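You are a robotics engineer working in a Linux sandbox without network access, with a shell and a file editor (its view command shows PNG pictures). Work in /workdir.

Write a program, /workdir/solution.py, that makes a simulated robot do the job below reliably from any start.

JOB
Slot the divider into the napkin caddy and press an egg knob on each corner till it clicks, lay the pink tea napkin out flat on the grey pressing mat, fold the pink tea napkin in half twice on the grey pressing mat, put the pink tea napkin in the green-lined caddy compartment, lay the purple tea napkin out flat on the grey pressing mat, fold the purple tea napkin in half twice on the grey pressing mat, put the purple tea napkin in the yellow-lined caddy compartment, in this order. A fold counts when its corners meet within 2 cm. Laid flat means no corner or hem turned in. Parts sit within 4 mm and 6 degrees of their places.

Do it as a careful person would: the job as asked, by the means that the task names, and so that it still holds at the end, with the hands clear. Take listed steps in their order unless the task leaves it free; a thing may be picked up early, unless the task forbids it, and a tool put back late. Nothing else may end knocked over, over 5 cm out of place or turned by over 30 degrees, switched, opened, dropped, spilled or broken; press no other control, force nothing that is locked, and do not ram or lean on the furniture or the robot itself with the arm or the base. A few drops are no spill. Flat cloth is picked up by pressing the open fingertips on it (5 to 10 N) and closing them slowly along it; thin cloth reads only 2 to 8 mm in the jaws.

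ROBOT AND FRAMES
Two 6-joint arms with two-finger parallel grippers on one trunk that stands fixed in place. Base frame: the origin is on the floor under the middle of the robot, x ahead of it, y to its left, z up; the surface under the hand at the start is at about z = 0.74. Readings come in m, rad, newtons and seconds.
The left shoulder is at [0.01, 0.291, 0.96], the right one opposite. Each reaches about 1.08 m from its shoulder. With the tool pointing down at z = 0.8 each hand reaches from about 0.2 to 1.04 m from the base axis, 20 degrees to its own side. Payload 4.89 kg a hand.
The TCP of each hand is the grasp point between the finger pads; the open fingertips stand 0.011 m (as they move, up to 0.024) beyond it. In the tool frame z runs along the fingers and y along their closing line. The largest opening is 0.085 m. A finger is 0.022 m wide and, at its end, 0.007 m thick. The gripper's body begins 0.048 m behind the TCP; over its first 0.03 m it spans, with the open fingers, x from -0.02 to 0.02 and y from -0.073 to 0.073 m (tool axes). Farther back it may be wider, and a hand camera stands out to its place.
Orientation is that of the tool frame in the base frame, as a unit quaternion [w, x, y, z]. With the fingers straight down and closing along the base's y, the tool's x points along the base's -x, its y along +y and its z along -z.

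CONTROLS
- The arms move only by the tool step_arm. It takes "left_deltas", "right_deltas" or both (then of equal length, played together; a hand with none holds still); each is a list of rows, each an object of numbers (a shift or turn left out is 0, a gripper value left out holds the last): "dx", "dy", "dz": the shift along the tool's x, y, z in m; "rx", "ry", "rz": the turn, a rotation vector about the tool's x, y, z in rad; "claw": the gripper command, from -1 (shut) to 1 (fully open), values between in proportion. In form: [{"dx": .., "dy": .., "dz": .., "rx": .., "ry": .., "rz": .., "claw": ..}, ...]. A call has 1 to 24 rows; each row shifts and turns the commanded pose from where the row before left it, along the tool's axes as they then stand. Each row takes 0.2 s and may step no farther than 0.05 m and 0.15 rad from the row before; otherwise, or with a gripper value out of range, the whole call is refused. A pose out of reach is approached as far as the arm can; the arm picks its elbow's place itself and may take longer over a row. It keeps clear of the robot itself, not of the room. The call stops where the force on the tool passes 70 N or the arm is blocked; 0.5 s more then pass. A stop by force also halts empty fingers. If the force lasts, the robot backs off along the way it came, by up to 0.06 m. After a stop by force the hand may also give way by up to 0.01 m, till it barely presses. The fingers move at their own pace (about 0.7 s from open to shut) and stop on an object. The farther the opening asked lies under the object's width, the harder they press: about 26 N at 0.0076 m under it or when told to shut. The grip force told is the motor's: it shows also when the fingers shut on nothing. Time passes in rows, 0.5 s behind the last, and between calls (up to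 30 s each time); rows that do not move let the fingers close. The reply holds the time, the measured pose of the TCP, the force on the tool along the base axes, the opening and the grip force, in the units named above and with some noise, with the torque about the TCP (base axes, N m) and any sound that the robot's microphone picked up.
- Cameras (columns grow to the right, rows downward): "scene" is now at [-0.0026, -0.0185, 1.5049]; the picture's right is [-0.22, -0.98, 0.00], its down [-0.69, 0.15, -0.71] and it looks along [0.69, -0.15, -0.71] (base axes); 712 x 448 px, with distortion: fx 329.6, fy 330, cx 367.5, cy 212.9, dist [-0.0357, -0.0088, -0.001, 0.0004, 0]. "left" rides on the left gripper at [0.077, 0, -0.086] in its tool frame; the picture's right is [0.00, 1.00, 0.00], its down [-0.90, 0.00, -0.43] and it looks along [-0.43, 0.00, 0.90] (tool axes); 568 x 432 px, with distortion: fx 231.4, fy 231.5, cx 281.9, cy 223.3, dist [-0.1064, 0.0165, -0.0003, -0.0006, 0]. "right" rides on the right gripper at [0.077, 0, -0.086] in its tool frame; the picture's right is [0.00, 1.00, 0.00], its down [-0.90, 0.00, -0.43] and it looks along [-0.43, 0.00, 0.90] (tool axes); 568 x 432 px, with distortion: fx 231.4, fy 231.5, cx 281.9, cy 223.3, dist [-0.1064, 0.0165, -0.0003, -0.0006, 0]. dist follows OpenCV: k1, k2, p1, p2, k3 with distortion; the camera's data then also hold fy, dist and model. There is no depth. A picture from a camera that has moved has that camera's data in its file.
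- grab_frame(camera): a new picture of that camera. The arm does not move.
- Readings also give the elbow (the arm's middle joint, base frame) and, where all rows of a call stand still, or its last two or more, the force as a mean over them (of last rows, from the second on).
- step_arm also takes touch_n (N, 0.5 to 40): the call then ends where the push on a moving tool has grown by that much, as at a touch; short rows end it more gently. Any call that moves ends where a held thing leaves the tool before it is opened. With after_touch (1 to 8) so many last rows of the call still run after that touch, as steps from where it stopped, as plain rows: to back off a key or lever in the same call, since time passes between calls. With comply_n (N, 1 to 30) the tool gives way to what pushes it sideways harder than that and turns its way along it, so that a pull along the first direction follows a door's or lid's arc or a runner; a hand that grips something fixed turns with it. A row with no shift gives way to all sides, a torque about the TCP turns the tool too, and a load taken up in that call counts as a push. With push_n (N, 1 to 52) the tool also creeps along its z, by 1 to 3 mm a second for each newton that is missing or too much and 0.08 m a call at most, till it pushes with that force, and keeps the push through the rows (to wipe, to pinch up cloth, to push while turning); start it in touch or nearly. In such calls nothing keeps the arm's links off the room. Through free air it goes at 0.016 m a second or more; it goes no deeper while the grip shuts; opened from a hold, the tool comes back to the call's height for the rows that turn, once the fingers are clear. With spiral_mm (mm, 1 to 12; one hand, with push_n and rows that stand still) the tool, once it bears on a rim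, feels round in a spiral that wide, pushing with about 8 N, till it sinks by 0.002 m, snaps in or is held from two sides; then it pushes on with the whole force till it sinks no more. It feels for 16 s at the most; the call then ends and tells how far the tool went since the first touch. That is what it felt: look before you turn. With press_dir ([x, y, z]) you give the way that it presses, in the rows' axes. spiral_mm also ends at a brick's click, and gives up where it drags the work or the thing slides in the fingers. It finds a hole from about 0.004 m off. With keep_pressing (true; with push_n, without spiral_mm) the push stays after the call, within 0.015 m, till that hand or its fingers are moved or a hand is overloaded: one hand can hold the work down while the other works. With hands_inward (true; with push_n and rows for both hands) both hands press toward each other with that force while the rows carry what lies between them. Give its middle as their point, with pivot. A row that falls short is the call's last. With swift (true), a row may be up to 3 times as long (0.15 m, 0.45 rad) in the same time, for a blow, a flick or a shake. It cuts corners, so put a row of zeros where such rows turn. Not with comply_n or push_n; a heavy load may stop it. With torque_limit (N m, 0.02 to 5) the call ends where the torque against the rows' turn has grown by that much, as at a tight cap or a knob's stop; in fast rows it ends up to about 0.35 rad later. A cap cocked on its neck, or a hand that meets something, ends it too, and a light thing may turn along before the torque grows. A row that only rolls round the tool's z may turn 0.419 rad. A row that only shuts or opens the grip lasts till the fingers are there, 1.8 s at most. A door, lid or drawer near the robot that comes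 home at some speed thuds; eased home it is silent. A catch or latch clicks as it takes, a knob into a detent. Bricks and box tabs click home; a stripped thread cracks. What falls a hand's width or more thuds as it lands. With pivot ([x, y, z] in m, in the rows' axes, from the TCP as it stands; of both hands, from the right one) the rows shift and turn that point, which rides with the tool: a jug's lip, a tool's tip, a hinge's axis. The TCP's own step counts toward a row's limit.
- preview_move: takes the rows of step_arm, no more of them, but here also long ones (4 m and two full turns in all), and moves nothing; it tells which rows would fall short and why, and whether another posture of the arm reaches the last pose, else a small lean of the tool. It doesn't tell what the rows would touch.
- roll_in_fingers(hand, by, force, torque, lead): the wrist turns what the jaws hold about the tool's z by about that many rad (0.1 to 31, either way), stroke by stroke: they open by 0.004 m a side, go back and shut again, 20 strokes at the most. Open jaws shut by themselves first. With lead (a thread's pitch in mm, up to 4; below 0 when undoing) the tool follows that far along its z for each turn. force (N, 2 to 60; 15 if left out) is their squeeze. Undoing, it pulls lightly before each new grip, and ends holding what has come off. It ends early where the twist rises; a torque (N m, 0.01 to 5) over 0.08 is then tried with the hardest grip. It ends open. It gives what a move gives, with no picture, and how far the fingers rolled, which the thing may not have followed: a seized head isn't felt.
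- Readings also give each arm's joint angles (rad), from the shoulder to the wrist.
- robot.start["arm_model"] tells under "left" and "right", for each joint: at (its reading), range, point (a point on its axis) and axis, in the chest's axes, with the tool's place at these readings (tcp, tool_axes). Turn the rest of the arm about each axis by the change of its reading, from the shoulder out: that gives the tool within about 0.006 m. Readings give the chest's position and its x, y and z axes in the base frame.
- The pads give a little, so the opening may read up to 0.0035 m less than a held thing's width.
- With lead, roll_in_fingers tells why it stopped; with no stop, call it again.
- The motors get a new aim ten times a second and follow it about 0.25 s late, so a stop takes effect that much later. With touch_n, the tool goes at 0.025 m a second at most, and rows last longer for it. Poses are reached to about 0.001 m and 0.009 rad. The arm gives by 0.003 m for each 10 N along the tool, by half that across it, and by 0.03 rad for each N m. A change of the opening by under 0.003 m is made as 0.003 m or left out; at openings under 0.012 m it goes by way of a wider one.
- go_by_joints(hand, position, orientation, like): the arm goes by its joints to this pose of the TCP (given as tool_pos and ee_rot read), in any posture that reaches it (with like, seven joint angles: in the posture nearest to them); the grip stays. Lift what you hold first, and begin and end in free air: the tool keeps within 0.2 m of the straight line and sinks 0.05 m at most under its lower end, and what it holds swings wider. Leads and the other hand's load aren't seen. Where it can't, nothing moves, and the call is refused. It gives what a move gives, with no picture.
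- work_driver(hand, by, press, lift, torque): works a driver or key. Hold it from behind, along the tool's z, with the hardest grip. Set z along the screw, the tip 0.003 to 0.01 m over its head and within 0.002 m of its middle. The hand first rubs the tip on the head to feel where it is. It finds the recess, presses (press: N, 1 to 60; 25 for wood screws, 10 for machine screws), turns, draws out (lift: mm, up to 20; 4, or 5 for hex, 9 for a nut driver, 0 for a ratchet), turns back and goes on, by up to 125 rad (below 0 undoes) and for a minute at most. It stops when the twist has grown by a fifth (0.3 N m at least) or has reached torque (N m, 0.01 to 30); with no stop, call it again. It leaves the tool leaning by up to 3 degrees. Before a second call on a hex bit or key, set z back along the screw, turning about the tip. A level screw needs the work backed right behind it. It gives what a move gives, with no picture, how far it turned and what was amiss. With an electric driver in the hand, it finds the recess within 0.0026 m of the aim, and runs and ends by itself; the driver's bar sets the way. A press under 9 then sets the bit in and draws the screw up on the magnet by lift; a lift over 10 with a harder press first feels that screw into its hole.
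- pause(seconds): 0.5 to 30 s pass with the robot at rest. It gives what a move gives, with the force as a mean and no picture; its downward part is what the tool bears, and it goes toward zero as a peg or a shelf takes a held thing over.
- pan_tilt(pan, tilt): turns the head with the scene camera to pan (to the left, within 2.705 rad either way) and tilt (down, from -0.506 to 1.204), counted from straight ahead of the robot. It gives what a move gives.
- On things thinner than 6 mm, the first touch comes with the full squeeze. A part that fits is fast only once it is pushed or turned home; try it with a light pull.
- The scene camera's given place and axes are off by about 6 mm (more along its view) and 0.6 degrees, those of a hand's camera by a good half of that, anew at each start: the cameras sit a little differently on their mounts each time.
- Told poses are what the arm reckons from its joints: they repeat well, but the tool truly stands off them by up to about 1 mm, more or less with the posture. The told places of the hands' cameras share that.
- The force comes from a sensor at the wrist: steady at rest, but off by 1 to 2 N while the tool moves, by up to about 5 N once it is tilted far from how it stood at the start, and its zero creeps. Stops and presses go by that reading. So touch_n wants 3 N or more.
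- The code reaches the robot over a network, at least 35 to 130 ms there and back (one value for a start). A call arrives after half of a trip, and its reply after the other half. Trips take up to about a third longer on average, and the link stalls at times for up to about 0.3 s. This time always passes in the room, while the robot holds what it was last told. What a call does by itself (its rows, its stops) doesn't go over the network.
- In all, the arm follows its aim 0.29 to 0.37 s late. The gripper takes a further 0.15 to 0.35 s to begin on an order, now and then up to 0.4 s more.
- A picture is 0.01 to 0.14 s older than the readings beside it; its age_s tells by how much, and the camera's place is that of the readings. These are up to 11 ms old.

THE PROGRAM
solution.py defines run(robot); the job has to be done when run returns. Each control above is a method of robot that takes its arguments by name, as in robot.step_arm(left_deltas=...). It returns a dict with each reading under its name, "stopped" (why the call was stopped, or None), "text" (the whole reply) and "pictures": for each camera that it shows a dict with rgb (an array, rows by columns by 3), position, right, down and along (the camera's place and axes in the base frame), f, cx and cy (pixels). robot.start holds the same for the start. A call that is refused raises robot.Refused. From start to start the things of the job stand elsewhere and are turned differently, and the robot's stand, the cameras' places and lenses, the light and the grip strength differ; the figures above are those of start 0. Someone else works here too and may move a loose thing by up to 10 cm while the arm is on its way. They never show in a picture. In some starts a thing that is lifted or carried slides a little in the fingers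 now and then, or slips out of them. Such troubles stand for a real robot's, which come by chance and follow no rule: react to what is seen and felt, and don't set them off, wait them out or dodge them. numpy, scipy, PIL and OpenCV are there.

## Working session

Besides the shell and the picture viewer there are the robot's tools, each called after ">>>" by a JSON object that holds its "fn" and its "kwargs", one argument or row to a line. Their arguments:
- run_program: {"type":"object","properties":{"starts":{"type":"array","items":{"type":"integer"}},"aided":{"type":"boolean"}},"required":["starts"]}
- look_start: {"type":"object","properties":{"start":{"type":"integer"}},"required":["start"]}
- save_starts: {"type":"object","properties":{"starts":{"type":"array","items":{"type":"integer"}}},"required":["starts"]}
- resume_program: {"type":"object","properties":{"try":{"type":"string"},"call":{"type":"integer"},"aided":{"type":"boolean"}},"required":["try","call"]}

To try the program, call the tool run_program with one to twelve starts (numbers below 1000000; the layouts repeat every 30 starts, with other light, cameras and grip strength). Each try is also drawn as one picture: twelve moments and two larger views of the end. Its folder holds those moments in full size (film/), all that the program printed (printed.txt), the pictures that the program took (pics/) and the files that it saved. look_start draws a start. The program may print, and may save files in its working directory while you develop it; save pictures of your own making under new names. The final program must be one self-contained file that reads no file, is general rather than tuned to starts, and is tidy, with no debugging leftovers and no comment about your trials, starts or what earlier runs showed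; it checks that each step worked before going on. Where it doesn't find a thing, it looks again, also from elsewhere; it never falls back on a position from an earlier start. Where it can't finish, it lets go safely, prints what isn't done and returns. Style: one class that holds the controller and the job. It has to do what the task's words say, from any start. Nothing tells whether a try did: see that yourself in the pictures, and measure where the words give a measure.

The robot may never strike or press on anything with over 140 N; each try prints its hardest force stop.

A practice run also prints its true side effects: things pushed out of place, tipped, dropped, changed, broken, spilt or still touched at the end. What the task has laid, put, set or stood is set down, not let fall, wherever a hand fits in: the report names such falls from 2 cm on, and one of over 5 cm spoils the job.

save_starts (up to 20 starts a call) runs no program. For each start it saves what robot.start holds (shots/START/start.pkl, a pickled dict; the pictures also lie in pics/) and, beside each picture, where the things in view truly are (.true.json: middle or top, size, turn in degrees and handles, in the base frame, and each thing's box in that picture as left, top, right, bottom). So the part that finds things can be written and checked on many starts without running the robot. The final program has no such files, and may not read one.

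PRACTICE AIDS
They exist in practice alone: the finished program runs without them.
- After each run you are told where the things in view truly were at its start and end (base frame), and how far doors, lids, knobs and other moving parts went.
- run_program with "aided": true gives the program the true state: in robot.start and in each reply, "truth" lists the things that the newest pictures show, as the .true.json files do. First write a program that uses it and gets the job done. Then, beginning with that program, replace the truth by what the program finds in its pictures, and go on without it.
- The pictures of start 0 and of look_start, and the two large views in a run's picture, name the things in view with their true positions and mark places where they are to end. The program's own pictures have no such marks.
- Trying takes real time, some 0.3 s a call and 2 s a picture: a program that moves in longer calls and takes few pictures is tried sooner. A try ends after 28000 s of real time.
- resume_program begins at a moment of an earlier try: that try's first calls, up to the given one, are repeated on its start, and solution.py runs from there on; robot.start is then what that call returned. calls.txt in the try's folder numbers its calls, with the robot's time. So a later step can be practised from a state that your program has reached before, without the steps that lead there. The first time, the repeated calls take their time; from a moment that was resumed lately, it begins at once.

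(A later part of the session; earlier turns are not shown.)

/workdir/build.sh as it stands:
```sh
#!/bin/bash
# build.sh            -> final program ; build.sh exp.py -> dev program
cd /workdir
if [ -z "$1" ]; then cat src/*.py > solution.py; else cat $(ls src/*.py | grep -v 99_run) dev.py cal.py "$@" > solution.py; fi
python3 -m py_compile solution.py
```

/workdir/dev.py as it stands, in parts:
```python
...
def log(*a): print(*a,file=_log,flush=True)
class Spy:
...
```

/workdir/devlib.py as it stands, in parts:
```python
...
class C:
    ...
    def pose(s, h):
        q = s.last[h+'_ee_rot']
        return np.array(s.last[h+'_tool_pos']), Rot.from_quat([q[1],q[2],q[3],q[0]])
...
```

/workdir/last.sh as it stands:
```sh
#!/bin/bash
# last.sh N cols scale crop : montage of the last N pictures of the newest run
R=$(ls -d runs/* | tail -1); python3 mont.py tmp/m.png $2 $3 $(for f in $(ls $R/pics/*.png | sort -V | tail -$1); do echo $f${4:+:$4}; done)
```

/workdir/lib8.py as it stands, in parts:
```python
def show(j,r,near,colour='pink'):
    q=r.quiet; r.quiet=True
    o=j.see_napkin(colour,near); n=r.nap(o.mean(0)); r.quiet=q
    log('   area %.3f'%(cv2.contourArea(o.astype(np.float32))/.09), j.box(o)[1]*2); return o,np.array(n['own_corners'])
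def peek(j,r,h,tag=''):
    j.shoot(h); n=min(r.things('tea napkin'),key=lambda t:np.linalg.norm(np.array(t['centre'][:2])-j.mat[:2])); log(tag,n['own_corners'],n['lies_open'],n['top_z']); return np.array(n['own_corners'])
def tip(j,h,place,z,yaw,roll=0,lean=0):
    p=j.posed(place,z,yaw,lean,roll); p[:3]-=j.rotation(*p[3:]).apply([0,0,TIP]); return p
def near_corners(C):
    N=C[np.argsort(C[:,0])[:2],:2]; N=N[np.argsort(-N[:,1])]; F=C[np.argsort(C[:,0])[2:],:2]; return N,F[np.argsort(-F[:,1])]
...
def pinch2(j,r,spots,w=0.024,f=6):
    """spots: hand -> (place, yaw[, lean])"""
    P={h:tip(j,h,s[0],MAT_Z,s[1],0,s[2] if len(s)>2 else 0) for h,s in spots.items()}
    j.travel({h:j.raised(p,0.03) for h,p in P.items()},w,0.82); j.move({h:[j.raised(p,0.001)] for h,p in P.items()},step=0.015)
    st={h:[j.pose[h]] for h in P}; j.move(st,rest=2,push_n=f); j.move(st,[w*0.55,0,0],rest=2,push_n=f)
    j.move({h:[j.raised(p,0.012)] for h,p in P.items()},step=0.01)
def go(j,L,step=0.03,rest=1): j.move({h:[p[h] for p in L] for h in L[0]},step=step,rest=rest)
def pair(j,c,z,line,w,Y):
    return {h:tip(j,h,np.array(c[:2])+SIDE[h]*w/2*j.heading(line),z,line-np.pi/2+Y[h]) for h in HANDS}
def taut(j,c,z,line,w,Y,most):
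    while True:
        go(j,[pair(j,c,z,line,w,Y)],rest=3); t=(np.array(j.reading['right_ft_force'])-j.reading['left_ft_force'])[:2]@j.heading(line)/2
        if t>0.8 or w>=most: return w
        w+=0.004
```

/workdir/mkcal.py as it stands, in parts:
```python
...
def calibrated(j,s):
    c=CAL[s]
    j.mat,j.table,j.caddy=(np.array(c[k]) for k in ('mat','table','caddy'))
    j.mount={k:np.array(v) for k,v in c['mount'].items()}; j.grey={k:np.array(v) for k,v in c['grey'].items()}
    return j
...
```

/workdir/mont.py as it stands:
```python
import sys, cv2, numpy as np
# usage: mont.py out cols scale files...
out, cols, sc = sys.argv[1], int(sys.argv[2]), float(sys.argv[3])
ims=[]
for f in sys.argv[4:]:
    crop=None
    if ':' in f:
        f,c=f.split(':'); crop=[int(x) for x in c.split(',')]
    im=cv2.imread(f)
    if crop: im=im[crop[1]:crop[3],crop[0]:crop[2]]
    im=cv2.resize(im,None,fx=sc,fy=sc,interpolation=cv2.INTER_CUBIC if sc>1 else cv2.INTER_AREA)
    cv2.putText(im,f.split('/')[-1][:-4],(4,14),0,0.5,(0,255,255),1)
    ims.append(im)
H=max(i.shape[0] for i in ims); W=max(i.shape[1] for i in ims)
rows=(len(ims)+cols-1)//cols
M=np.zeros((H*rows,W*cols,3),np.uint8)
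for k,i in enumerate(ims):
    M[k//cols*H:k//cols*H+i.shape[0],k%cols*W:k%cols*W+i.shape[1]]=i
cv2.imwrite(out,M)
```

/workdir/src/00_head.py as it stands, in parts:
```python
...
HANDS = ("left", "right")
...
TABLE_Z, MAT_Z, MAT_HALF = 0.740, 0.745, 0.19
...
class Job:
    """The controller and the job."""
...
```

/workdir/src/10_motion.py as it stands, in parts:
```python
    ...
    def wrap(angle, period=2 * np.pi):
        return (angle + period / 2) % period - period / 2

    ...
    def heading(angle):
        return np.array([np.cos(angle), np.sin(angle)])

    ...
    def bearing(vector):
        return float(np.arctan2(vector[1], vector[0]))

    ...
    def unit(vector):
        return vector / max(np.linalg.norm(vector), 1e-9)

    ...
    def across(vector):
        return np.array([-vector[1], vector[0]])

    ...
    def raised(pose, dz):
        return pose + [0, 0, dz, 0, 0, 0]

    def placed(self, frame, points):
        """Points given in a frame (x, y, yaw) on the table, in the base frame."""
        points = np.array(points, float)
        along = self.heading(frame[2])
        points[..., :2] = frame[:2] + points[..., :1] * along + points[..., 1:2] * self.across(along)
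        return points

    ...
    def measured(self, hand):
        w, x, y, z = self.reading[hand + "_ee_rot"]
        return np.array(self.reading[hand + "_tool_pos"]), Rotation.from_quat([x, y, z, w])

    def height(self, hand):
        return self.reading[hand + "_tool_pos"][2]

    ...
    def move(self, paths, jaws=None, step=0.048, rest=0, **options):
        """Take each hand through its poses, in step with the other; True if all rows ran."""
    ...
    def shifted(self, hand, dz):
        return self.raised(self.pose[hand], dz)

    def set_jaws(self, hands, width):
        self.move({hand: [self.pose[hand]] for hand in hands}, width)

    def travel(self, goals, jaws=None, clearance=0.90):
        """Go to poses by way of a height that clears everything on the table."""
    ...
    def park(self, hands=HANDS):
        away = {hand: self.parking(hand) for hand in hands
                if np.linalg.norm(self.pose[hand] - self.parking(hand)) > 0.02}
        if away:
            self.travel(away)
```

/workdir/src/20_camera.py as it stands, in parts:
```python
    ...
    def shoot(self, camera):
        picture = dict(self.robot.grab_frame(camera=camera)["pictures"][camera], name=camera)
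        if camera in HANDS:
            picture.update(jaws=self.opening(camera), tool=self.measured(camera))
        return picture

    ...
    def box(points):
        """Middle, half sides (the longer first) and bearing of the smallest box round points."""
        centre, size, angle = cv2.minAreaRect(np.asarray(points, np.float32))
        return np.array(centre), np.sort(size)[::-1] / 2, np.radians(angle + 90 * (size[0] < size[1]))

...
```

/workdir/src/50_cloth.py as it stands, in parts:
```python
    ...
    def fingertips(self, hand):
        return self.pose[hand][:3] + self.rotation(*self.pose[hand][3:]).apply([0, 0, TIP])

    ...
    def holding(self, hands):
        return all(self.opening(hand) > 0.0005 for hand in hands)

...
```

View /workdir/tmp/m.png

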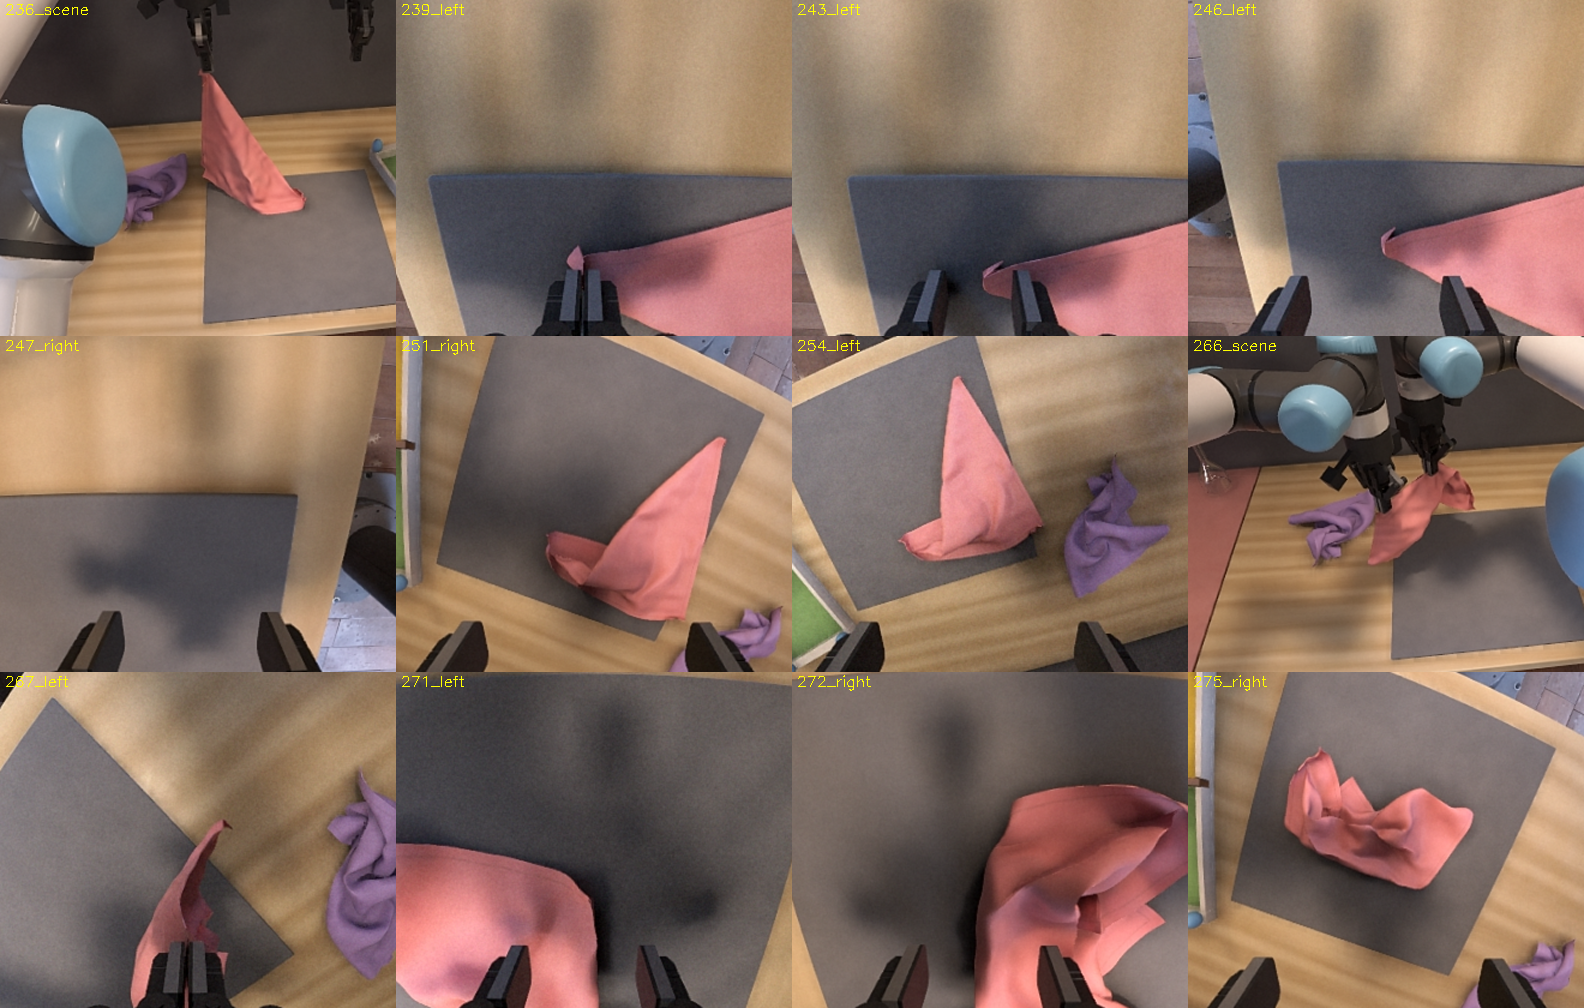

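```bash
cd /workdir && grep -h "moment" runs/020_start7/log.txt | cut -c1-200; grep -hv "^  \.\|after" runs/019_start7/log.txt runs/018_start7/log.txt | cut -c1-170 | head -30
cat > e11.py <<'E'
def run(robot):
    r=Spy(robot); r.quiet=True; j=calibrated(Job(r),7); m=j.mat
    def wrench(h): 
        R=j.measured(h)[1].inv(); return np.concatenate([R.apply(j.reading[h+'_ft_force']),R.apply(j.reading[h+'_moment'])])
    for h,p,yaw in (('right',(.60,-.15),np.pi/2),('left',(.60,.03),-np.pi/2)):
        j.park([o for o in HANDS if o!=h])
        j.travel({h:tip(j,h,p,.77,yaw)},0.035,0.82); j.move({h:[j.pose[h]]},rest=2); log(h,'free',wrench(h)); j.move({h:[j.pose[h]]},rest=2); log(h,'free',wrench(h))
        j.move({h:[tip(j,h,p,.746,yaw)]},step=0.015)
        for f in (7,14):
          for roll in (-0.04,-0.02,-0.01,0,0.01,0.02,0.04):
            q=tip(j,h,p,.746,yaw,roll); q[2]=j.pose[h][2]; j.move({h:[q]},rest=3,push_n=f); c=j.measured(h)[1].apply([0,1,0])[2]
            log(h,f,roll,'meas %.4f z %.4f'%(c,j.height(h)),wrench(h))
        j.move({h:[j.shifted(h,0.03)]})
E
./build.sh lib8.py e11.py
```

```text
w44 roll 0.04 f7: z 0.7693->0.7708 fz 7 dt 6.7 open 1.8 -> 0.0 moment [-0.02, 0.04, 0.02] corner z [0.76  0.75  0.749 0.75 ]
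w44 roll 0.08 f7: z 0.7696->0.7703 fz 7 dt 7.3 open 3.2 -> 2.4 moment [0.02, 0.06, 0.02] corner z [0.756 0.785 0.749 0.779]
w44 roll 0.00 f7: z 0.7685->0.7707 fz 8 dt 2.7 open 0.0 -> 0.0 moment [0.06, -0.04, 0.01] corner z [0.757 0.748 0.749 0.75 ]
w44 roll 0.16 f7: z 0.7709->0.7705 fz 6 dt 3.3 open 2.4 -> 2.4 moment [0.12, 0.04, 0.05] corner z [0.757 0.746 0.746 0.746]
w44 roll 0.06 f14: z 0.7681->0.7703 fz 14 dt 7.4 open 3.8 -> 2.8 moment [-0.16, 0.28, 0.0] corner z [0.76  0.746 0.747 0.746]
inset 0.024 yaw 0
w22 f7 n3: z 0.7709->0.7707 fz 7 dt 6.7 open 0.0 -> 0.0 corner z [0.758 0.747 0.749 0.75 ]
inset 0.03 yaw 0
w35 f7 n3: z 0.7697->0.7709 fz 6 dt 7.3 open 2.4 -> 2.4 corner z [0.75  0.753 0.746 0.807]
inset 0.03 yaw 0
w35 f7 n12: z 0.7699->0.7710 fz 6 dt 8.3 open 8.0 -> 7.7 corner z [0.75  0.754 0.746 0.819]
inset 0.035 yaw 0
w50 f7 n4: z 0.7681->0.7709 fz 7 dt 7.9 open 7.7 -> 2.1 corner z [0.75  0.753 0.746 0.821]
inset 0.03 yaw 0
w35 f12 n3: z 0.7696->0.7708 fz 12 dt 6.9 open 8.0 -> 7.7 corner z [0.75  0.753 0.746 0.788]
inset 0.035 yaw 1.6
w40 f7 n4: z 0.7697->0.7717 fz 8 dt 2.7 open 8.0 -> 5.9 corner z [0.75  0.752 0.746 0.791]
inset 0.02 yaw 1.6
w60 f7 n4: z 0.7690->0.7712 fz 6 dt 8.9 open 6.3 -> 2.8 corner z [0.75  0.751 0.746 0.791]
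inset 0.05 yaw 0
w80 f10 n6: z 0.7658->0.7704 fz 11 dt 4.1 open 2.8 -> 2.8 corner z [0.749 0.751 0.746 0.806]
inset 0.03 yaw 0
w35 f4 n3: z 0.7705->0.7711 fz 5 dt 6.6 open 3.8 -> 3.8 corner z [0.749 0.751 0.746 0.815]
inset 0.035 yaw 0
w50 f18 n4: z 0.7670->0.7706 fz 17 dt 3.0 open 3.2 -> 2.8 corner z [0.75  0.779 0.746 0.819]
pinch False {'left': np.float64(-0.08290313946973071), 'right': np.float64(-1.1344640137963142)} -0.8740363906159012
   TRUE nap [0.626, -0.172, 0.753] [[0.806, -0.223, 0.746], [0.529, -0.163, 0.773], [0.619, -0.123, 0.746], [0.559, -0.18, 0.769]] 0.28 0.776
[[   0.5     -0.183  130.879 -180.116]
 [   0.505   -0.194  125.064 -128.088]
 [   0.8     -0.227  122.494  -78.947]
 [   0.812   -0.217  115.385  -17.887]
 [   0.803   -0.182  133.96    37.441]
 [   0.534   -0.109  101.49  -243.932]] area 0.28694444744950964
```

>>> {"fn": "resume_program", "kwargs": {
  "try": "021_start7",
  "call": 182,
  "aided": true
}}

```text
start 7: the program ran to its end; ended at 364 s after 39 calls; force stops 0; side effects: none; picture: runs/027_start7/film.png
truly, at the start (base frame, m): napkin caddy middle [0.704, -0.407, 0.76], turned 103.0 degrees; caddy divider middle [0.697, -0.124, 0.771], turned -79.0 degrees; egg knob middle [0.781, -0.016, 0.76], turned -84.0 degrees; egg knob middle [0.523, 0.014, 0.76], turned 85.0 degrees; egg knob middle [0.519, -0.042, 0.76], turned 164.0 degrees; egg knob middle [0.612, -0.158, 0.76], turned -159.0 degrees; tea napkin middle [0.534, 0.286, 0.762], its own corners [[0.551, 0.381, 0.741], [0.557, 0.276, 0.74], [0.502, 0.181, 0.741], [0.556, 0.292, 0.795]], 18% lying open; grey pressing mat top [0.653, -0.058, 0.745], turned -90.0 degrees; green-lined caddy compartment top [0.798, -0.385, 0.748],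 turned 103.0 degrees; tea napkin middle [0.823, 0.264, 0.755], its own corners [[0.704, 0.305, 0.751], [0.734, 0.247, 0.747], [0.946, 0.23, 0.741], [0.855, 0.38, 0.744]], 30% lying open; yellow-lined caddy compartment top [0.611, -0.429, 0.748], turned 103.0 degrees
truly, at the end (base frame, m): napkin caddy middle [0.705, -0.407, 0.76], turned 103.0 degrees; caddy divider middle [0.705, -0.408, 0.778], turned -77.0 degrees; egg knob middle [0.533, -0.534, 0.788], turned -138.0 degrees; egg knob middle [0.915, -0.444, 0.788], turned 43.0 degrees; egg knob middle [0.876, -0.281, 0.788], turned 142.0 degrees; egg knob middle [0.495, -0.37, 0.788], turned 170.0 degrees; tea napkin middle [0.674, -0.055, 0.749], its own corners [[0.778, -0.197, 0.756], [0.539, -0.201, 0.751], [0.53, 0.094, 0.747], [0.806, 0.081, 0.758]], 87% lying open; grey pressing mat top [0.653, -0.058, 0.745], turned -90.0 degrees; green-lined caddy compartment top [0.798, -0.385, 0.748], turned 103.0 degrees; tea napkin middle [0.823, 0.264, 0.755], its own corners [[0.704, 0.305, 0.751], [0.734, 0.247, 0.747], [0.946, 0.23, 0.741], [0.855, 0.38, 0.744]], 30% lying open; yellow-lined caddy compartment top [0.611, -0.429, 0.748], turned 103.0 degrees
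```

```bash
cd /workdir && R=$(ls -d runs/* | tail -1); cat $R/log.txt
```

```text
right free [ 0.3946 -0.096  -1.0025 -0.0197 -0.0701  0.0099]
right free [ 0.1955 -0.3966 -1.0022 -0.0698 -0.0502  0.0103]
right 7 -0.04 meas -0.0339 z 0.7702 [ 0.4992  0.1433 -7.6092 -0.1797 -0.1101  0.0137]
right 7 -0.02 meas -0.0156 z 0.7699 [ 0.6843  1.1026 -6.5189 -0.1196 -0.0705  0.0113]
right 7 -0.01 meas -0.0057 z 0.7697 [ 1.0837 -0.5323 -6.8002 -0.0996 -0.0706  0.0007]
right 7 0 meas -0.0000 z 0.7696 [ 0.9734  0.8056 -7.8028  0.0003 -0.05    0.01  ]
right 7 0.01 meas 0.0028 z 0.7696 [ 0.9736  0.9268 -7.5002  0.0502 -0.0298  0.0198]
right 7 0.02 meas 0.0141 z 0.7698 [ 1.2549  1.0097 -7.4937  0.2404 -0.0996  0.0172]
right 7 0.04 meas 0.0339 z 0.7701 [ 1.9971  1.1563 -7.3651  0.2403 -0.1203  0.0259]
right 14 -0.04 meas -0.0339 z 0.7699 [  0.9945   1.6993 -14.8662  -0.3397  -0.0906   0.0131]
right 14 -0.02 meas -0.0184 z 0.7696 [  1.3117   0.9755 -12.6182  -0.2697  -0.0512   0.0205]
right 14 -0.01 meas -0.0071 z 0.7694 [  1.309    1.7126 -13.4106  -0.2197  -0.0512   0.    ]
right 14 0 meas -0.0028 z 0.7694 [  1.395    0.868  -14.1025   0.0303  -0.0498   0.0101]
right 14 0.01 meas 0.0028 z 0.7696 [  2.0004  -0.0496 -13.8002   0.0005  -0.0901   0.0197]
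right 14 0.02 meas 0.0071 z 0.7696 [  2.48     0.2096 -13.5024   0.3306  -0.1083   0.0188]
right 14 0.04 meas 0.0254 z 0.7694 [  2.3281  -1.4489 -13.5547   0.3203   0.0097   0.0484]
left free [ 0.0983  0.5991 -0.4017  0.0901 -0.0198 -0.0099]
left free [-0.0008  0.298  -0.7008  0.05    0.0001 -0.01  ]
left 7 -0.04 meas -0.0410 z 0.7698 [ 0.291  -0.0535 -6.2034 -0.0601  0.0082 -0.0403]
left 7 -0.02 meas -0.0198 z 0.7694 [ 0.1828 -0.1217 -6.1993 -0.0603  0.0391 -0.0306]
left 7 -0.01 meas -0.0085 z 0.7692 [ 0.4823 -0.0507 -6.3012 -0.0602  0.0295 -0.0201]
left 7 0 meas -0.0057 z 0.7690 [ 0.9871 -1.0317 -6.5971  0.0396  0.0601 -0.0305]
left 7 0.01 meas 0.0028 z 0.7690 [ 0.2603 -0.178  -7.2021  0.1097  0.0507 -0.0105]
left 7 0.02 meas 0.0127 z 0.7693 [-0.2119  0.1981 -7.7978  0.2298  0.0414 -0.0098]
left 7 0.04 meas 0.0297 z 0.7697 [-0.2367  0.8271 -7.6779  0.24    0.0017 -0.011 ]
left 14 -0.04 meas -0.0297 z 0.7690 [  0.3346   1.5122 -13.1522  -0.35    -0.0125  -0.0182]
left 14 -0.02 meas -0.0141 z 0.7688 [  0.6921   1.2987 -14.5198  -0.1501   0.019   -0.0103]
left 14 -0.01 meas -0.0071 z 0.7690 [  1.0748   0.6045 -14.6061   0.0394   0.0803  -0.0006]
left 14 0 meas -0.0014 z 0.7687 [  0.9443   0.4895 -12.3048  -0.0306   0.0798  -0.01  ]
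left 14 0.01 meas 0.0056 z 0.7688 [  1.6182  -1.0983 -15.9159   0.0995   0.0608  -0.0102]
left 14 0.02 meas 0.0113 z 0.7688 [  0.41    -1.341  -13.8161   0.2299   0.012   -0.0299]
left 14 0.04 meas 0.0269 z 0.7689 [  0.4905  -1.7122 -14.3519   0.4101  -0.0174  -0.0111]
```

```bash
cd /workdir
cat >> lib8.py <<'E'
def plough2(j,r,G,w=0.026,gap=0.006,roll=0.05,f=6):
    """G: hand -> (point on hem, outward bearing, yaw); returns fingertip places"""
    def at(h,width):
        pt,nb,yaw=G[h]; n=j.heading(nb); sg=np.sign(j.across(j.heading(yaw))@n)
        return tip(j,h,pt-(w-gap-width/2)*n,MAT_Z,yaw,-sg*roll)
    j.travel({h:j.raised(at(h,w),0.03) for h in G},w,0.82); j.move({h:[j.raised(at(h,w),0.001)] for h in G},step=0.015)
    j.move({h:[j.pose[h]] for h in G},rest=2,push_n=f)
    for s in (0.55,0):
        Q={h:at(h,w*s) for h in G}
        for h in G: Q[h][2]=j.pose[h][2]
        j.move({h:[Q[h]] for h in G},w*s,rest=2 if s else 4,push_n=f)
    j.move({h:[j.raised(at(h,0),0.015)] for h in G},step=0.01)
    return {h:j.fingertips(h)[:2] for h in G}
def midfold(j,r,C,m):
    Y={'left':-np.pi/2,'right':np.pi/2}; L=np.pi/2
    N,F=near_corners(C); M=(N+F)/2; u=j.unit(M[0]-M[1]); line=j.bearing(u)
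    S={'left':(M[0]-0.016*u,line-np.pi/2+Y['left']),'right':(M[1]+0.016*u,line-np.pi/2+Y['right'])}
    pinch2(j,r,S,0.03,8); w=np.linalg.norm(S['left'][0]-S['right'][0]); c=M.mean(0)
    if not j.holding(HANDS): return
    go(j,[pair(j,c,0.93,line,w,Y)],0.03); w=taut(j,c,0.93,line,w,Y,w+0.012); j.shoot('scene'); peek(j,r,'left','hung')
    go(j,[pair(j,m[:2]+[0.13,0],0.92,L,w,Y),pair(j,m[:2]+[-0.03,0],0.775,L,w,Y),pair(j,m[:2]+[-0.065,0],0.752,L,w,Y)],0.025)
    j.set_jaws(HANDS,0.05); j.move({h:[j.shifted(h,0.04)] for h in HANDS},step=0.02); peek(j,r,'left','free'); peek(j,r,'right','free')
    return show(j,r,m[:2])
E
cat > e10.py <<'E'
def run(robot):
    r=Spy(robot); j=calibrated(Job(r),7); m=j.mat
    N=np.array([[.528,.093],[.538,-.204]]); u=j.unit(N[0]-N[1]); line=j.bearing(u); nb=line+np.pi/2
    Y={'left':-np.pi/2,'right':np.pi/2}
    T=plough2(j,r,{'left':(N[0]-0.04*u,nb,line-np.pi/2+Y['left']),'right':(N[1]+0.055*u,nb,line-np.pi/2+Y['right'])})
    w=np.linalg.norm(T['left']-T['right']); peek(j,r,'left','pinched')
    if not j.holding(HANDS): return
    L=np.pi/2
    go(j,[pair(j,m[:2]+[-0.05,0],0.87,L,w,Y),pair(j,m[:2]+[0.05,0],1.04,L,w,Y),pair(j,m[:2]+[0.16,0],1.045,L,w,Y)],0.04)
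    w=taut(j,m[:2]+[0.16,0],1.045,L,w,Y,w+0.012); j.shoot('scene')
    go(j,[pair(j,m[:2]+[-0.06,0],0.80,L,w,Y),pair(j,m[:2]+[-0.13,0],0.756,L,w,Y)],0.025)
    peek(j,r,'left','down')
    j.set_jaws(HANDS,0.05)
    j.move({h:[j.shifted(h,0.04)] for h in HANDS},step=0.02); peek(j,r,'left','free'); peek(j,r,'right','free')
    o,C=show(j,r,m[:2]); midfold(j,r,C,m)
E
./build.sh lib8.py e10.py
```

```text
(no output)
```

>>> {"fn": "resume_program", "kwargs": {
  "try": "021_start7",
  "call": 182,
  "aided": true
}}

```text
start 7: the program ran to its end; ended at 365 s after 37 calls; force stops 0; side effects: none; picture: runs/028_start7/film.png
truly, at the start (base frame, m): napkin caddy middle [0.704, -0.407, 0.76], turned 103.0 degrees; caddy divider middle [0.697, -0.124, 0.771], turned -79.0 degrees; egg knob middle [0.781, -0.016, 0.76], turned -84.0 degrees; egg knob middle [0.523, 0.014, 0.76], turned 85.0 degrees; egg knob middle [0.519, -0.042, 0.76], turned 164.0 degrees; egg knob middle [0.612, -0.158, 0.76], turned -159.0 degrees; tea napkin middle [0.534, 0.286, 0.762], its own corners [[0.551, 0.381, 0.741], [0.557, 0.276, 0.74], [0.502, 0.181, 0.741], [0.556, 0.292, 0.795]], 18% lying open; grey pressing mat top [0.653, -0.058, 0.745], turned -90.0 degrees; green-lined caddy compartment top [0.798, -0.385, 0.748], turned 103.0 degrees; tea napkin middle [0.823, 0.264, 0.755], its own corners [[0.704, 0.305, 0.751], [0.734, 0.247, 0.747], [0.946, 0.23, 0.741], [0.855, 0.38, 0.744]], 30% lying open; yellow-lined caddy compartment top [0.611, -0.429, 0.748], turned 103.0 degrees
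truly, at the end (base frame, m): napkin caddy middle [0.705, -0.407, 0.76], turned 103.0 degrees; caddy divider middle [0.705, -0.408, 0.778], turned -77.0 degrees; egg knob middle [0.915, -0.444, 0.788], turned 43.0 degrees; egg knob middle [0.876, -0.281, 0.788], turned 142.0 degrees; egg knob middle [0.495, -0.37, 0.788], turned 170.0 degrees; tea napkin middle [0.651, -0.055, 0.748], its own corners [[0.724, -0.207, 0.748], [0.721, -0.193, 0.746], [0.707, 0.102, 0.748], [0.719, 0.083, 0.76]], 50% lying open; grey pressing mat top [0.653, -0.058, 0.745], turned -90.0 degrees; green-lined caddy compartment top [0.798, -0.385, 0.748], turned 103.0 degrees; tea napkin middle [0.823, 0.264, 0.755], its own corners [[0.704, 0.305, 0.751], [0.734, 0.247, 0.747], [0.946, 0.23, 0.741], [0.855, 0.38, 0.744]], 30% lying open; yellow-lined caddy compartment top [0.611, -0.429, 0.748], turned 103.0 degrees
```

```bash
cd /workdir && R=$(ls -d runs/* | tail -1); grep "push_n\|^[a-z]\|TRUE\|area\|n4 \|reach" $R/log.txt | cut -c1-170; ./last.sh 11 4 1.2 120,20,450,300
```

```text
  . t=307.3/7 n3 l 0.5362 0.0531 0.7696 f-0.2+0.6+7.6 o26.2 g0 r 0.5426 -0.1489 0.7700 f-1.0-0.6+7.1 o25.9 g1 {'push_n': 6} 
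  . t=308.6/11 n3 l 0.5415 0.0528 0.7698 f-1.7+0.7+7.0 o14.3 g0 r 0.5480 -0.1482 0.7703 f-3.0-0.7+5.2 o14.0 g0 {'push_n': 6} 
  . t=310.2/17 n5 l 0.5491 0.0527 0.7701 f-1.8+0.0+6.0 o1.8 g30 r 0.5554 -0.1484 0.7706 f+0.2+1.2+3.4 o2.4 g4 {'push_n': 6} 
pinched [[0.773, -0.199, 0.76], [0.536, -0.187, 0.757], [0.539, 0.089, 0.77], [0.806, 0.081, 0.758]] 0.83 0.77
  . t=316.1/35 n4 l 0.8149 0.0442 1.0662 f+0.1-0.8+0.0 o1.8 g30 r 0.8136 -0.1579 1.0678 f-0.4+0.1+0.1 o2.1 g4  
  . t=317.6/39 n4 l 0.8153 0.0459 1.0661 f+0.3-2.6+0.1 o1.8 g30 r 0.8134 -0.1596 1.0679 f-0.4+1.9+0.3 o2.1 g4  
down [[0.796, -0.222, 0.747], [0.503, -0.198, 0.746], [0.516, 0.084, 0.767], [0.792, 0.067, 0.762]] 0.93 0.769
free [[0.796, -0.222, 0.747], [0.502, -0.201, 0.746], [0.509, 0.084, 0.75], [0.792, 0.067, 0.762]] 0.97 0.762
free [[0.796, -0.222, 0.747], [0.502, -0.201, 0.746], [0.509, 0.084, 0.75], [0.792, 0.067, 0.762]] 0.97 0.762
   TRUE nap [0.652, -0.07, 0.747] [[0.796, -0.222, 0.747], [0.502, -0.201, 0.746], [0.509, 0.084, 0.75], [0.792, 0.067, 0.762]] 0.97 0.762
   area 0.976 [0.305  0.3018]
  . t=339.4/79 n3 l 0.6490 0.0598 0.7697 f-1.6+0.4+9.2 o30.1 g1 r 0.6503 -0.1951 0.7700 f-1.8+0.1+7.2 o30.4 g0 {'push_n': 8} 
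  . t=346.3/106 n3 l 0.6496 0.0594 0.7704 f-1.5+0.6+8.0 o2.1 g12 r 0.6497 -0.1947 0.7706 f-1.2-0.6+7.4 o2.1 g10 {'push_n': 8} 
  . t=350.9/123 n4 l 0.6492 0.0605 0.9511 f+0.0-1.0+0.2 o2.1 g11 r 0.6498 -0.1952 0.9512 f+0.2+0.6+0.0 o2.1 g10  
hung [[0.668, -0.215, 0.792], [0.649, -0.203, 0.792], [0.642, 0.087, 0.802], [0.679, 0.068, 0.801]] 0.1 0.938
free [[0.724, -0.207, 0.748], [0.721, -0.193, 0.746], [0.707, 0.102, 0.748], [0.719, 0.083, 0.76]] 0.5 0.761
free [[0.724, -0.207, 0.748], [0.721, -0.193, 0.746], [0.707, 0.102, 0.748], [0.719, 0.083, 0.76]] 0.5 0.761
   TRUE nap [0.651, -0.055, 0.748] [[0.724, -0.207, 0.748], [0.721, -0.193, 0.746], [0.707, 0.102, 0.748], [0.719, 0.083, 0.76]] 0.5 0.761
   area 0.511 [0.3145 0.1542]
```

View /workdir/tmp/m.png

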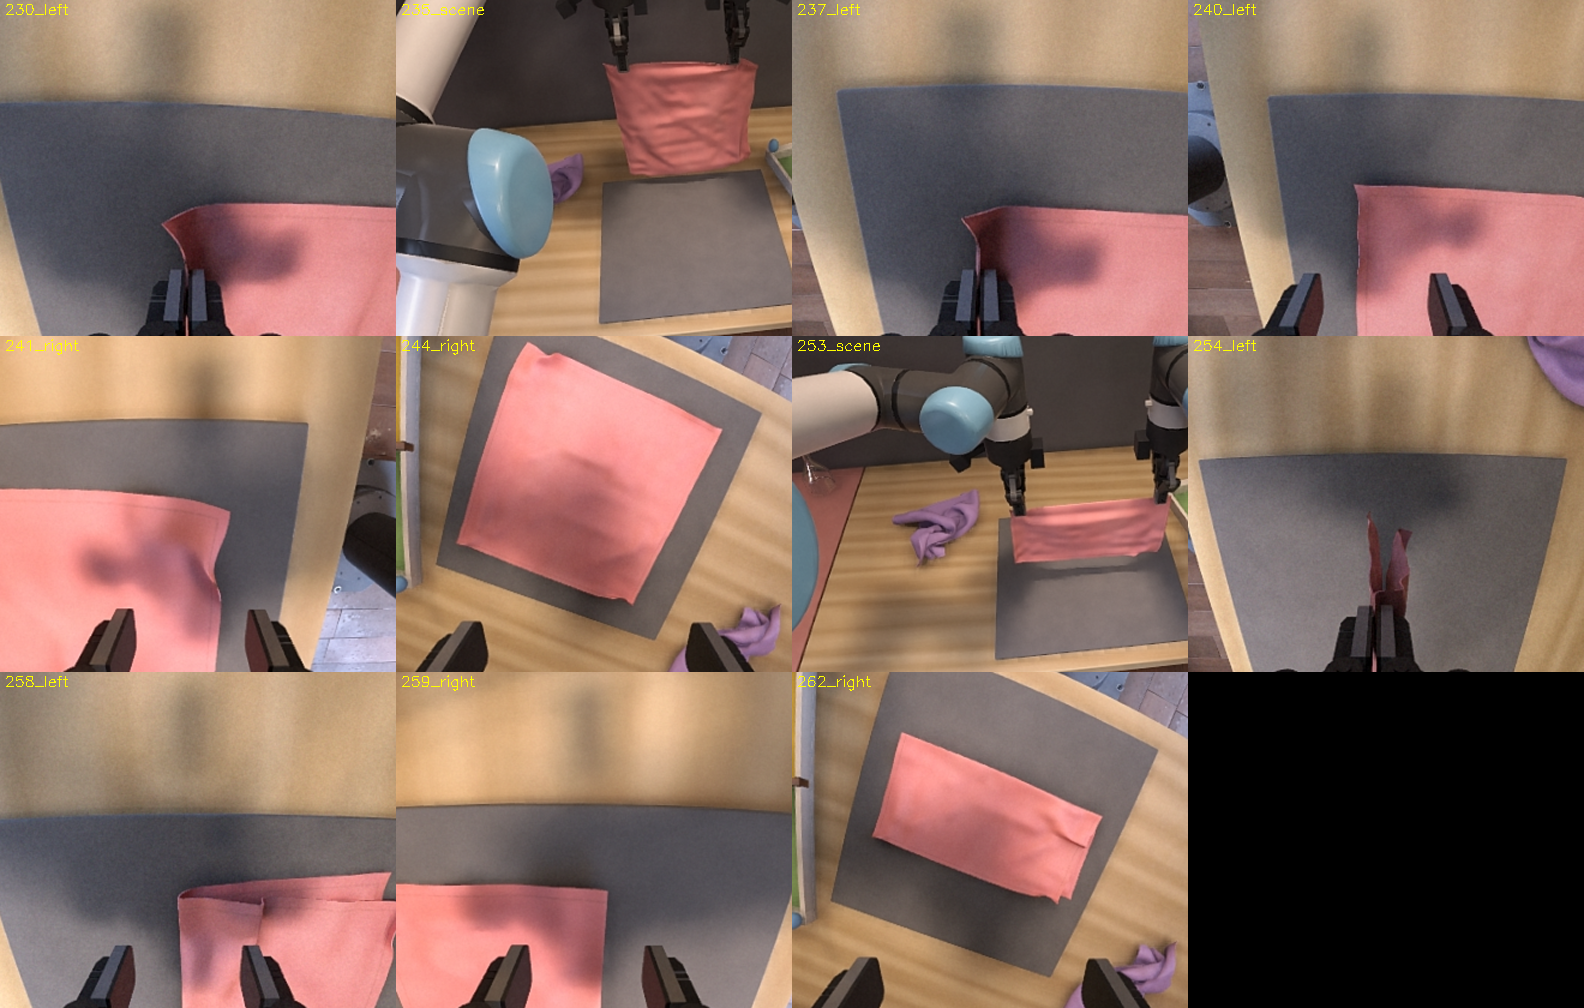

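```bash
cd /workdir
tail -1 runs/028_start7/calls.txt; cat >> lib8.py <<'E'
def hold(j,hands):
    """function (centre, z, turn, spread) -> poses, moving the present grips rigidly"""
    T={h:j.fingertips(h)[:2] for h in hands}; c0=np.mean(list(T.values()),0); A={h:j.pose[h][3:].copy() for h in hands}
    def at(c,z,turn=0,spread=0):
        return {h:tip(j,h,j.placed(np.array([c[0],c[1],turn]),(T[h]-c0)+spread/2*j.unit(T[h]-c0)),z,A[h][0]+turn,A[h][2],A[h][1]) for h in hands}
    return at,c0
def spread4(C): return max(np.linalg.norm(a-b) for a in C for b in C)
E
cat > e12.py <<'E'
def run(robot):
    r=Spy(robot); j=calibrated(Job(r),7); m=j.mat
    o,C=show(j,r,m[:2]); c,half,b=j.box(o); long=j.heading(j.wrap(b,np.pi)%np.pi); n=-j.across(long); nb=j.bearing(n); log(c,half,long,n)
    mid=o[np.abs((o-c)@long)<0.02]; far=c+((mid-c)@n).max()*n; near=c+((mid-c)@n).min()*n
    # left ploughs the hems, right pinches the fold; the lay goes toward -long
    T=plough2(j,r,{'left':(far+0.011*long,nb,nb-np.pi/2)},0.03,0.006,0.09,7); peek(j,r,'left','ploughed')
    j.move({'left':[j.shifted('left',-0.010)]})
    p=tip(j,'right',near+0.016*n,MAT_Z+0.0027,nb,0,0.25)
    j.travel({'right':j.raised(p,0.03)},0.03,0.82); j.move({'right':[j.raised(p,0.001)]},step=0.015)
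    st={'right':[j.pose['right']]}; j.move(st,rest=2,push_n=8); j.move(st,[0.016,0,0],rest=2,push_n=8); j.move({'right':[j.raised(p,0.008)]}); peek(j,r,'right','pinched')
    if not j.holding(HANDS): return
    at,c0=hold(j,HANDS)
    go(j,[at(c0,0.93)]); go(j,[at(c0,0.93,0,0.003)],rest=3); j.shoot('scene'); peek(j,r,'left','hung')
    t=np.pi/2; d=np.array([1.,0])
    go(j,[at(m[:2]-0.12*d,0.92,t,0.003),at(m[:2]+0.04*d,0.775,t,0.003),at(m[:2]+0.075*d,0.756,t,0.003)],0.025); peek(j,r,'left','down')
    j.set_jaws(HANDS,0.014); j.move({h:[j.shifted(h,0.04)] for h in HANDS},step=0.02); j.set_jaws(HANDS,0.06); peek(j,r,'left','free'); peek(j,r,'right','free')
    o,C=show(j,r,m[:2]); log('spread',spread4(C))
E
./build.sh lib8.py e12.py
```

```text
219 365.3 s grab_frame
```

>>> {"fn": "resume_program", "kwargs": {
  "try": "028_start7",
  "call": 219,
  "aided": true
}}

```text
start 7: the program ran to its end; ended at 391 s after 16 calls; force stops 0; side effects: nc pink napkin is still touched; picture: runs/029_start7/film.png
truly, at the start (base frame, m): napkin caddy middle [0.704, -0.407, 0.76], turned 103.0 degrees; caddy divider middle [0.697, -0.124, 0.771], turned -79.0 degrees; egg knob middle [0.781, -0.016, 0.76], turned -84.0 degrees; egg knob middle [0.523, 0.014, 0.76], turned 85.0 degrees; egg knob middle [0.519, -0.042, 0.76], turned 164.0 degrees; egg knob middle [0.612, -0.158, 0.76], turned -159.0 degrees; tea napkin middle [0.534, 0.286, 0.762], its own corners [[0.551, 0.381, 0.741], [0.557, 0.276, 0.74], [0.502, 0.181, 0.741], [0.556, 0.292, 0.795]], 18% lying open; grey pressing mat top [0.653, -0.058, 0.745], turned -90.0 degrees; green-lined caddy compartment top [0.798, -0.385, 0.748], turned 103.0 degrees; tea napkin middle [0.823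, 0.264, 0.755], its own corners [[0.704, 0.305, 0.751], [0.734, 0.247, 0.747], [0.946, 0.23, 0.741], [0.855, 0.38, 0.744]], 30% lying open; yellow-lined caddy compartment top [0.611, -0.429, 0.748], turned 103.0 degrees
truly, at the end (base frame, m): napkin caddy middle [0.705, -0.407, 0.76], turned 103.0 degrees; caddy divider middle [0.705, -0.408, 0.778], turned -77.0 degrees; egg knob middle [0.915, -0.444, 0.788], turned 43.0 degrees; egg knob middle [0.876, -0.281, 0.788], turned 142.0 degrees; egg knob middle [0.495, -0.37, 0.788], turned 170.0 degrees; tea napkin middle [0.644, -0.053, 0.749], its own corners [[0.711, -0.196, 0.748], [0.712, -0.19, 0.746], [0.7, 0.102, 0.748], [0.71, 0.073, 0.763]], 47% lying open; grey pressing mat top [0.653, -0.058, 0.745], turned -90.0 degrees; tea napkin middle [0.823, 0.264, 0.755], its own corners [[0.704, 0.305, 0.751], [0.734, 0.247, 0.747], [0.946, 0.23, 0.741], [0.855, 0.38, 0.744]], 30% lying open
```

```bash
cd /workdir && R=$(ls -d runs/* | tail -1); grep "push_n\|^[a-z\[]\|TRUE\|area\|n4 \|reach" $R/log.txt | cut -c1-170; ./last.sh 8 4 1.2 120,20,450,300
```

```text
   TRUE nap [0.651, -0.055, 0.748] [[0.724, -0.207, 0.748], [0.721, -0.193, 0.746], [0.707, 0.102, 0.748], [0.719, 0.083, 0.76]] 0.5 0.761
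   area 0.512 [0.3155 0.1544]
[ 0.6524 -0.0525] [0.1577 0.0772] [0.0124 0.9999] [ 0.9999 -0.0124]
  . t=370.9/5 n18 l 0.6732 0.0757 0.8717 f+0.5+0.0+0.4 o30.1 g0  ['left hand out of reach, approached as far as the arm can: row 14 (row 14: the arm would meet the other 
  . t=371.8/6 n11 l 0.6734 0.0758 0.8708 f+0.2-0.3+0.7 o30.1 g0  ['left hand out of reach, approached as far as the arm can: row 1 (row 1: the arm would meet the other ar
  . t=373.1/7 n3 l 0.6734 0.0758 0.8629 f+0.3-0.3+0.4 o30.1 g0 {'push_n': 7} 
  . t=374.6/8 n5 l 0.6732 0.0748 0.8630 f+0.3-0.2+0.4 o16.8 g0 {'push_n': 7} ["left hand out of reach, approached as far as the arm can: row 1 (row 1: the arm would meet 
  . t=376.2/9 n7 l 0.6732 0.0747 0.8630 f+0.1+0.0+0.5 o0.0 g24 {'push_n': 7} ["left hand out of reach, approached as far as the arm can: row 1 (row 1: the arm would meet 
  . t=377.1/10 n15 l 0.6732 0.0747 0.8630 f+0.0+0.0+0.3 o0.0 g24  ['left hand out of reach, approached as far as the arm can: row 1 (row 1: the arm would meet the other a
ploughed [[0.724, -0.207, 0.748], [0.721, -0.193, 0.746], [0.707, 0.102, 0.748], [0.719, 0.083, 0.76]] 0.5 0.761
  . t=383.9/19 n3 r 0.5860 -0.0514 0.7719 f-1.4-1.4+7.5 o30.4 g1 {'push_n': 8} 
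  . t=390.3/38 n3 r 0.5871 -0.0513 0.7725 f+0.0-0.5+9.2 o2.1 g9 {'push_n': 8} 
pinched [[0.711, -0.196, 0.748], [0.712, -0.19, 0.746], [0.7, 0.102, 0.748], [0.709, 0.073, 0.763]] 0.47 0.768
```

View /workdir/tmp/m.png

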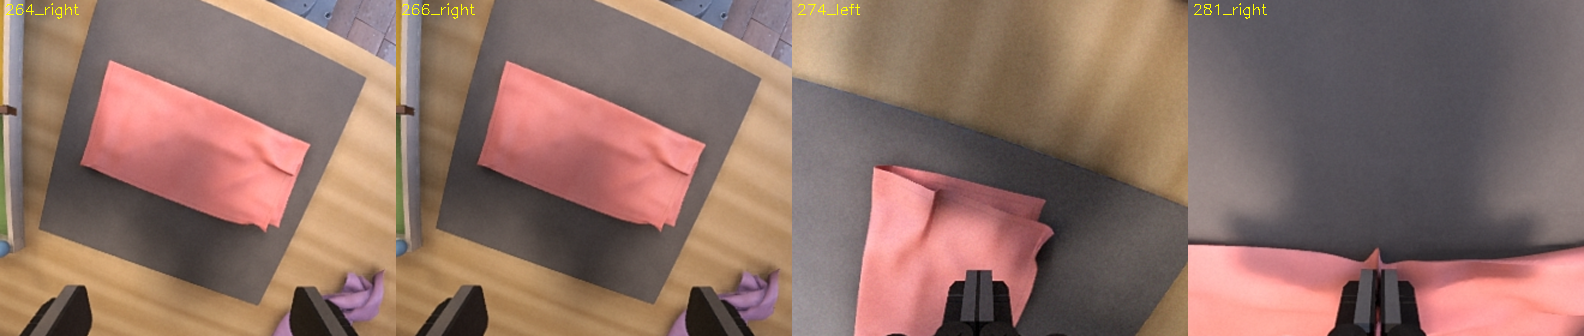

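```bash
cd /workdir && cat >> lib8.py <<'E'
def hemgrip(j,h,pt,nb,yaw,w,gap,roll,lean=0):
    n=j.heading(nb); sg=np.sign(j.across(j.heading(yaw))@n)
    return (tip(j,h,pt-(w-gap)*n,MAT_Z+0.011*abs(np.sin(lean)),yaw,-sg*roll,lean), n/2)
def grab(j,r,G,w,f):
    """G: hand -> (pose when shut, drift of the pose per unit opening)"""
    def at(h,width): p=G[h][0].copy(); p[:2]+=G[h][1]*width; return p
    if not j.travel({h:j.raised(at(h,w),0.03) for h in G},w,0.82): log('blocked'); return False
    j.move({h:[j.raised(at(h,w),0.001)] for h in G},step=0.015)
    j.move({h:[j.pose[h]] for h in G},rest=2,push_n=f)
    for s in (0.5,0):
        Q={h:at(h,w*s) for h in G}
        for h in G: Q[h][2]=j.pose[h][2]
        j.move({h:[Q[h]] for h in G},w*s,rest=2 if s else 4,push_n=f)
    j.move({h:[j.raised(at(h,0),0.012)] for h in G},step=0.01)
    return j.holding(G)
E
python3 - <<'E'
s=open('/workdir/e12.py').read()
a=s.index("    T=plough2"); b=s.index("    at,c0=")
s=s[:a]+"""    ok=grab(j,r,{'left':hemgrip(j,'left',far+0.011*long,nb,nb-np.pi/2,0.03,0.006,0.09),'right':(tip(j,'right',near+0.016*n,MAT_Z+0.0027,nb,0,0.25),np.zeros(2))},0.03,8)
    peek(j,r,'left','ploughed'); peek(j,r,'right','pinched')
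    if not ok: return
"""+s[b:]
open('/workdir/e12.py','w').write(s)
E
./build.sh lib8.py e12.py
```

```text
(no output)
```

>>> {"fn": "resume_program", "kwargs": {
  "try": "028_start7",
  "call": 219,
  "aided": true
}}

```text
start 7: the program ran to its end; ended at 401 s after 24 calls; force stops 0; side effects: none; picture: runs/030_start7/film.png
truly, at the start (base frame, m): napkin caddy middle [0.704, -0.407, 0.76], turned 103.0 degrees; caddy divider middle [0.697, -0.124, 0.771], turned -79.0 degrees; egg knob middle [0.781, -0.016, 0.76], turned -84.0 degrees; egg knob middle [0.523, 0.014, 0.76], turned 85.0 degrees; egg knob middle [0.519, -0.042, 0.76], turned 164.0 degrees; egg knob middle [0.612, -0.158, 0.76], turned -159.0 degrees; tea napkin middle [0.534, 0.286, 0.762], its own corners [[0.551, 0.381, 0.741], [0.557, 0.276, 0.74], [0.502, 0.181, 0.741], [0.556, 0.292, 0.795]], 18% lying open; grey pressing mat top [0.653, -0.058, 0.745], turned -90.0 degrees; green-lined caddy compartment top [0.798, -0.385, 0.748], turned 103.0 degrees; tea napkin middle [0.823, 0.264, 0.755], its own corners [[0.704, 0.305, 0.751], [0.734, 0.247, 0.747], [0.946, 0.23, 0.741], [0.855, 0.38, 0.744]], 30% lying open; yellow-lined caddy compartment top [0.611, -0.429, 0.748], turned 103.0 degrees
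truly, at the end (base frame, m): napkin caddy middle [0.705, -0.407, 0.76], turned 103.0 degrees; caddy divider middle [0.705, -0.408, 0.778], turned -77.0 degrees; egg knob middle [0.915, -0.444, 0.788], turned 43.0 degrees; egg knob middle [0.876, -0.281, 0.788], turned 142.0 degrees; egg knob middle [0.495, -0.37, 0.788], turned 170.0 degrees; tea napkin middle [0.662, -0.083, 0.752], its own corners [[0.625, 0.023, 0.752], [0.599, -0.11, 0.746], [0.579, -0.023, 0.746], [0.599, 0.0, 0.758]], 31% lying open; grey pressing mat top [0.653, -0.058, 0.745], turned -90.0 degrees; green-lined caddy compartment top [0.798, -0.385, 0.748], turned 103.0 degrees; tea napkin middle [0.823, 0.264, 0.755], its own corners [[0.704, 0.305, 0.751], [0.734, 0.247, 0.747], [0.946, 0.23, 0.741], [0.855, 0.38, 0.744]], 30% lying open; yellow-lined caddy compartment top [0.611, -0.429, 0.748], turned 103.0 degrees
```

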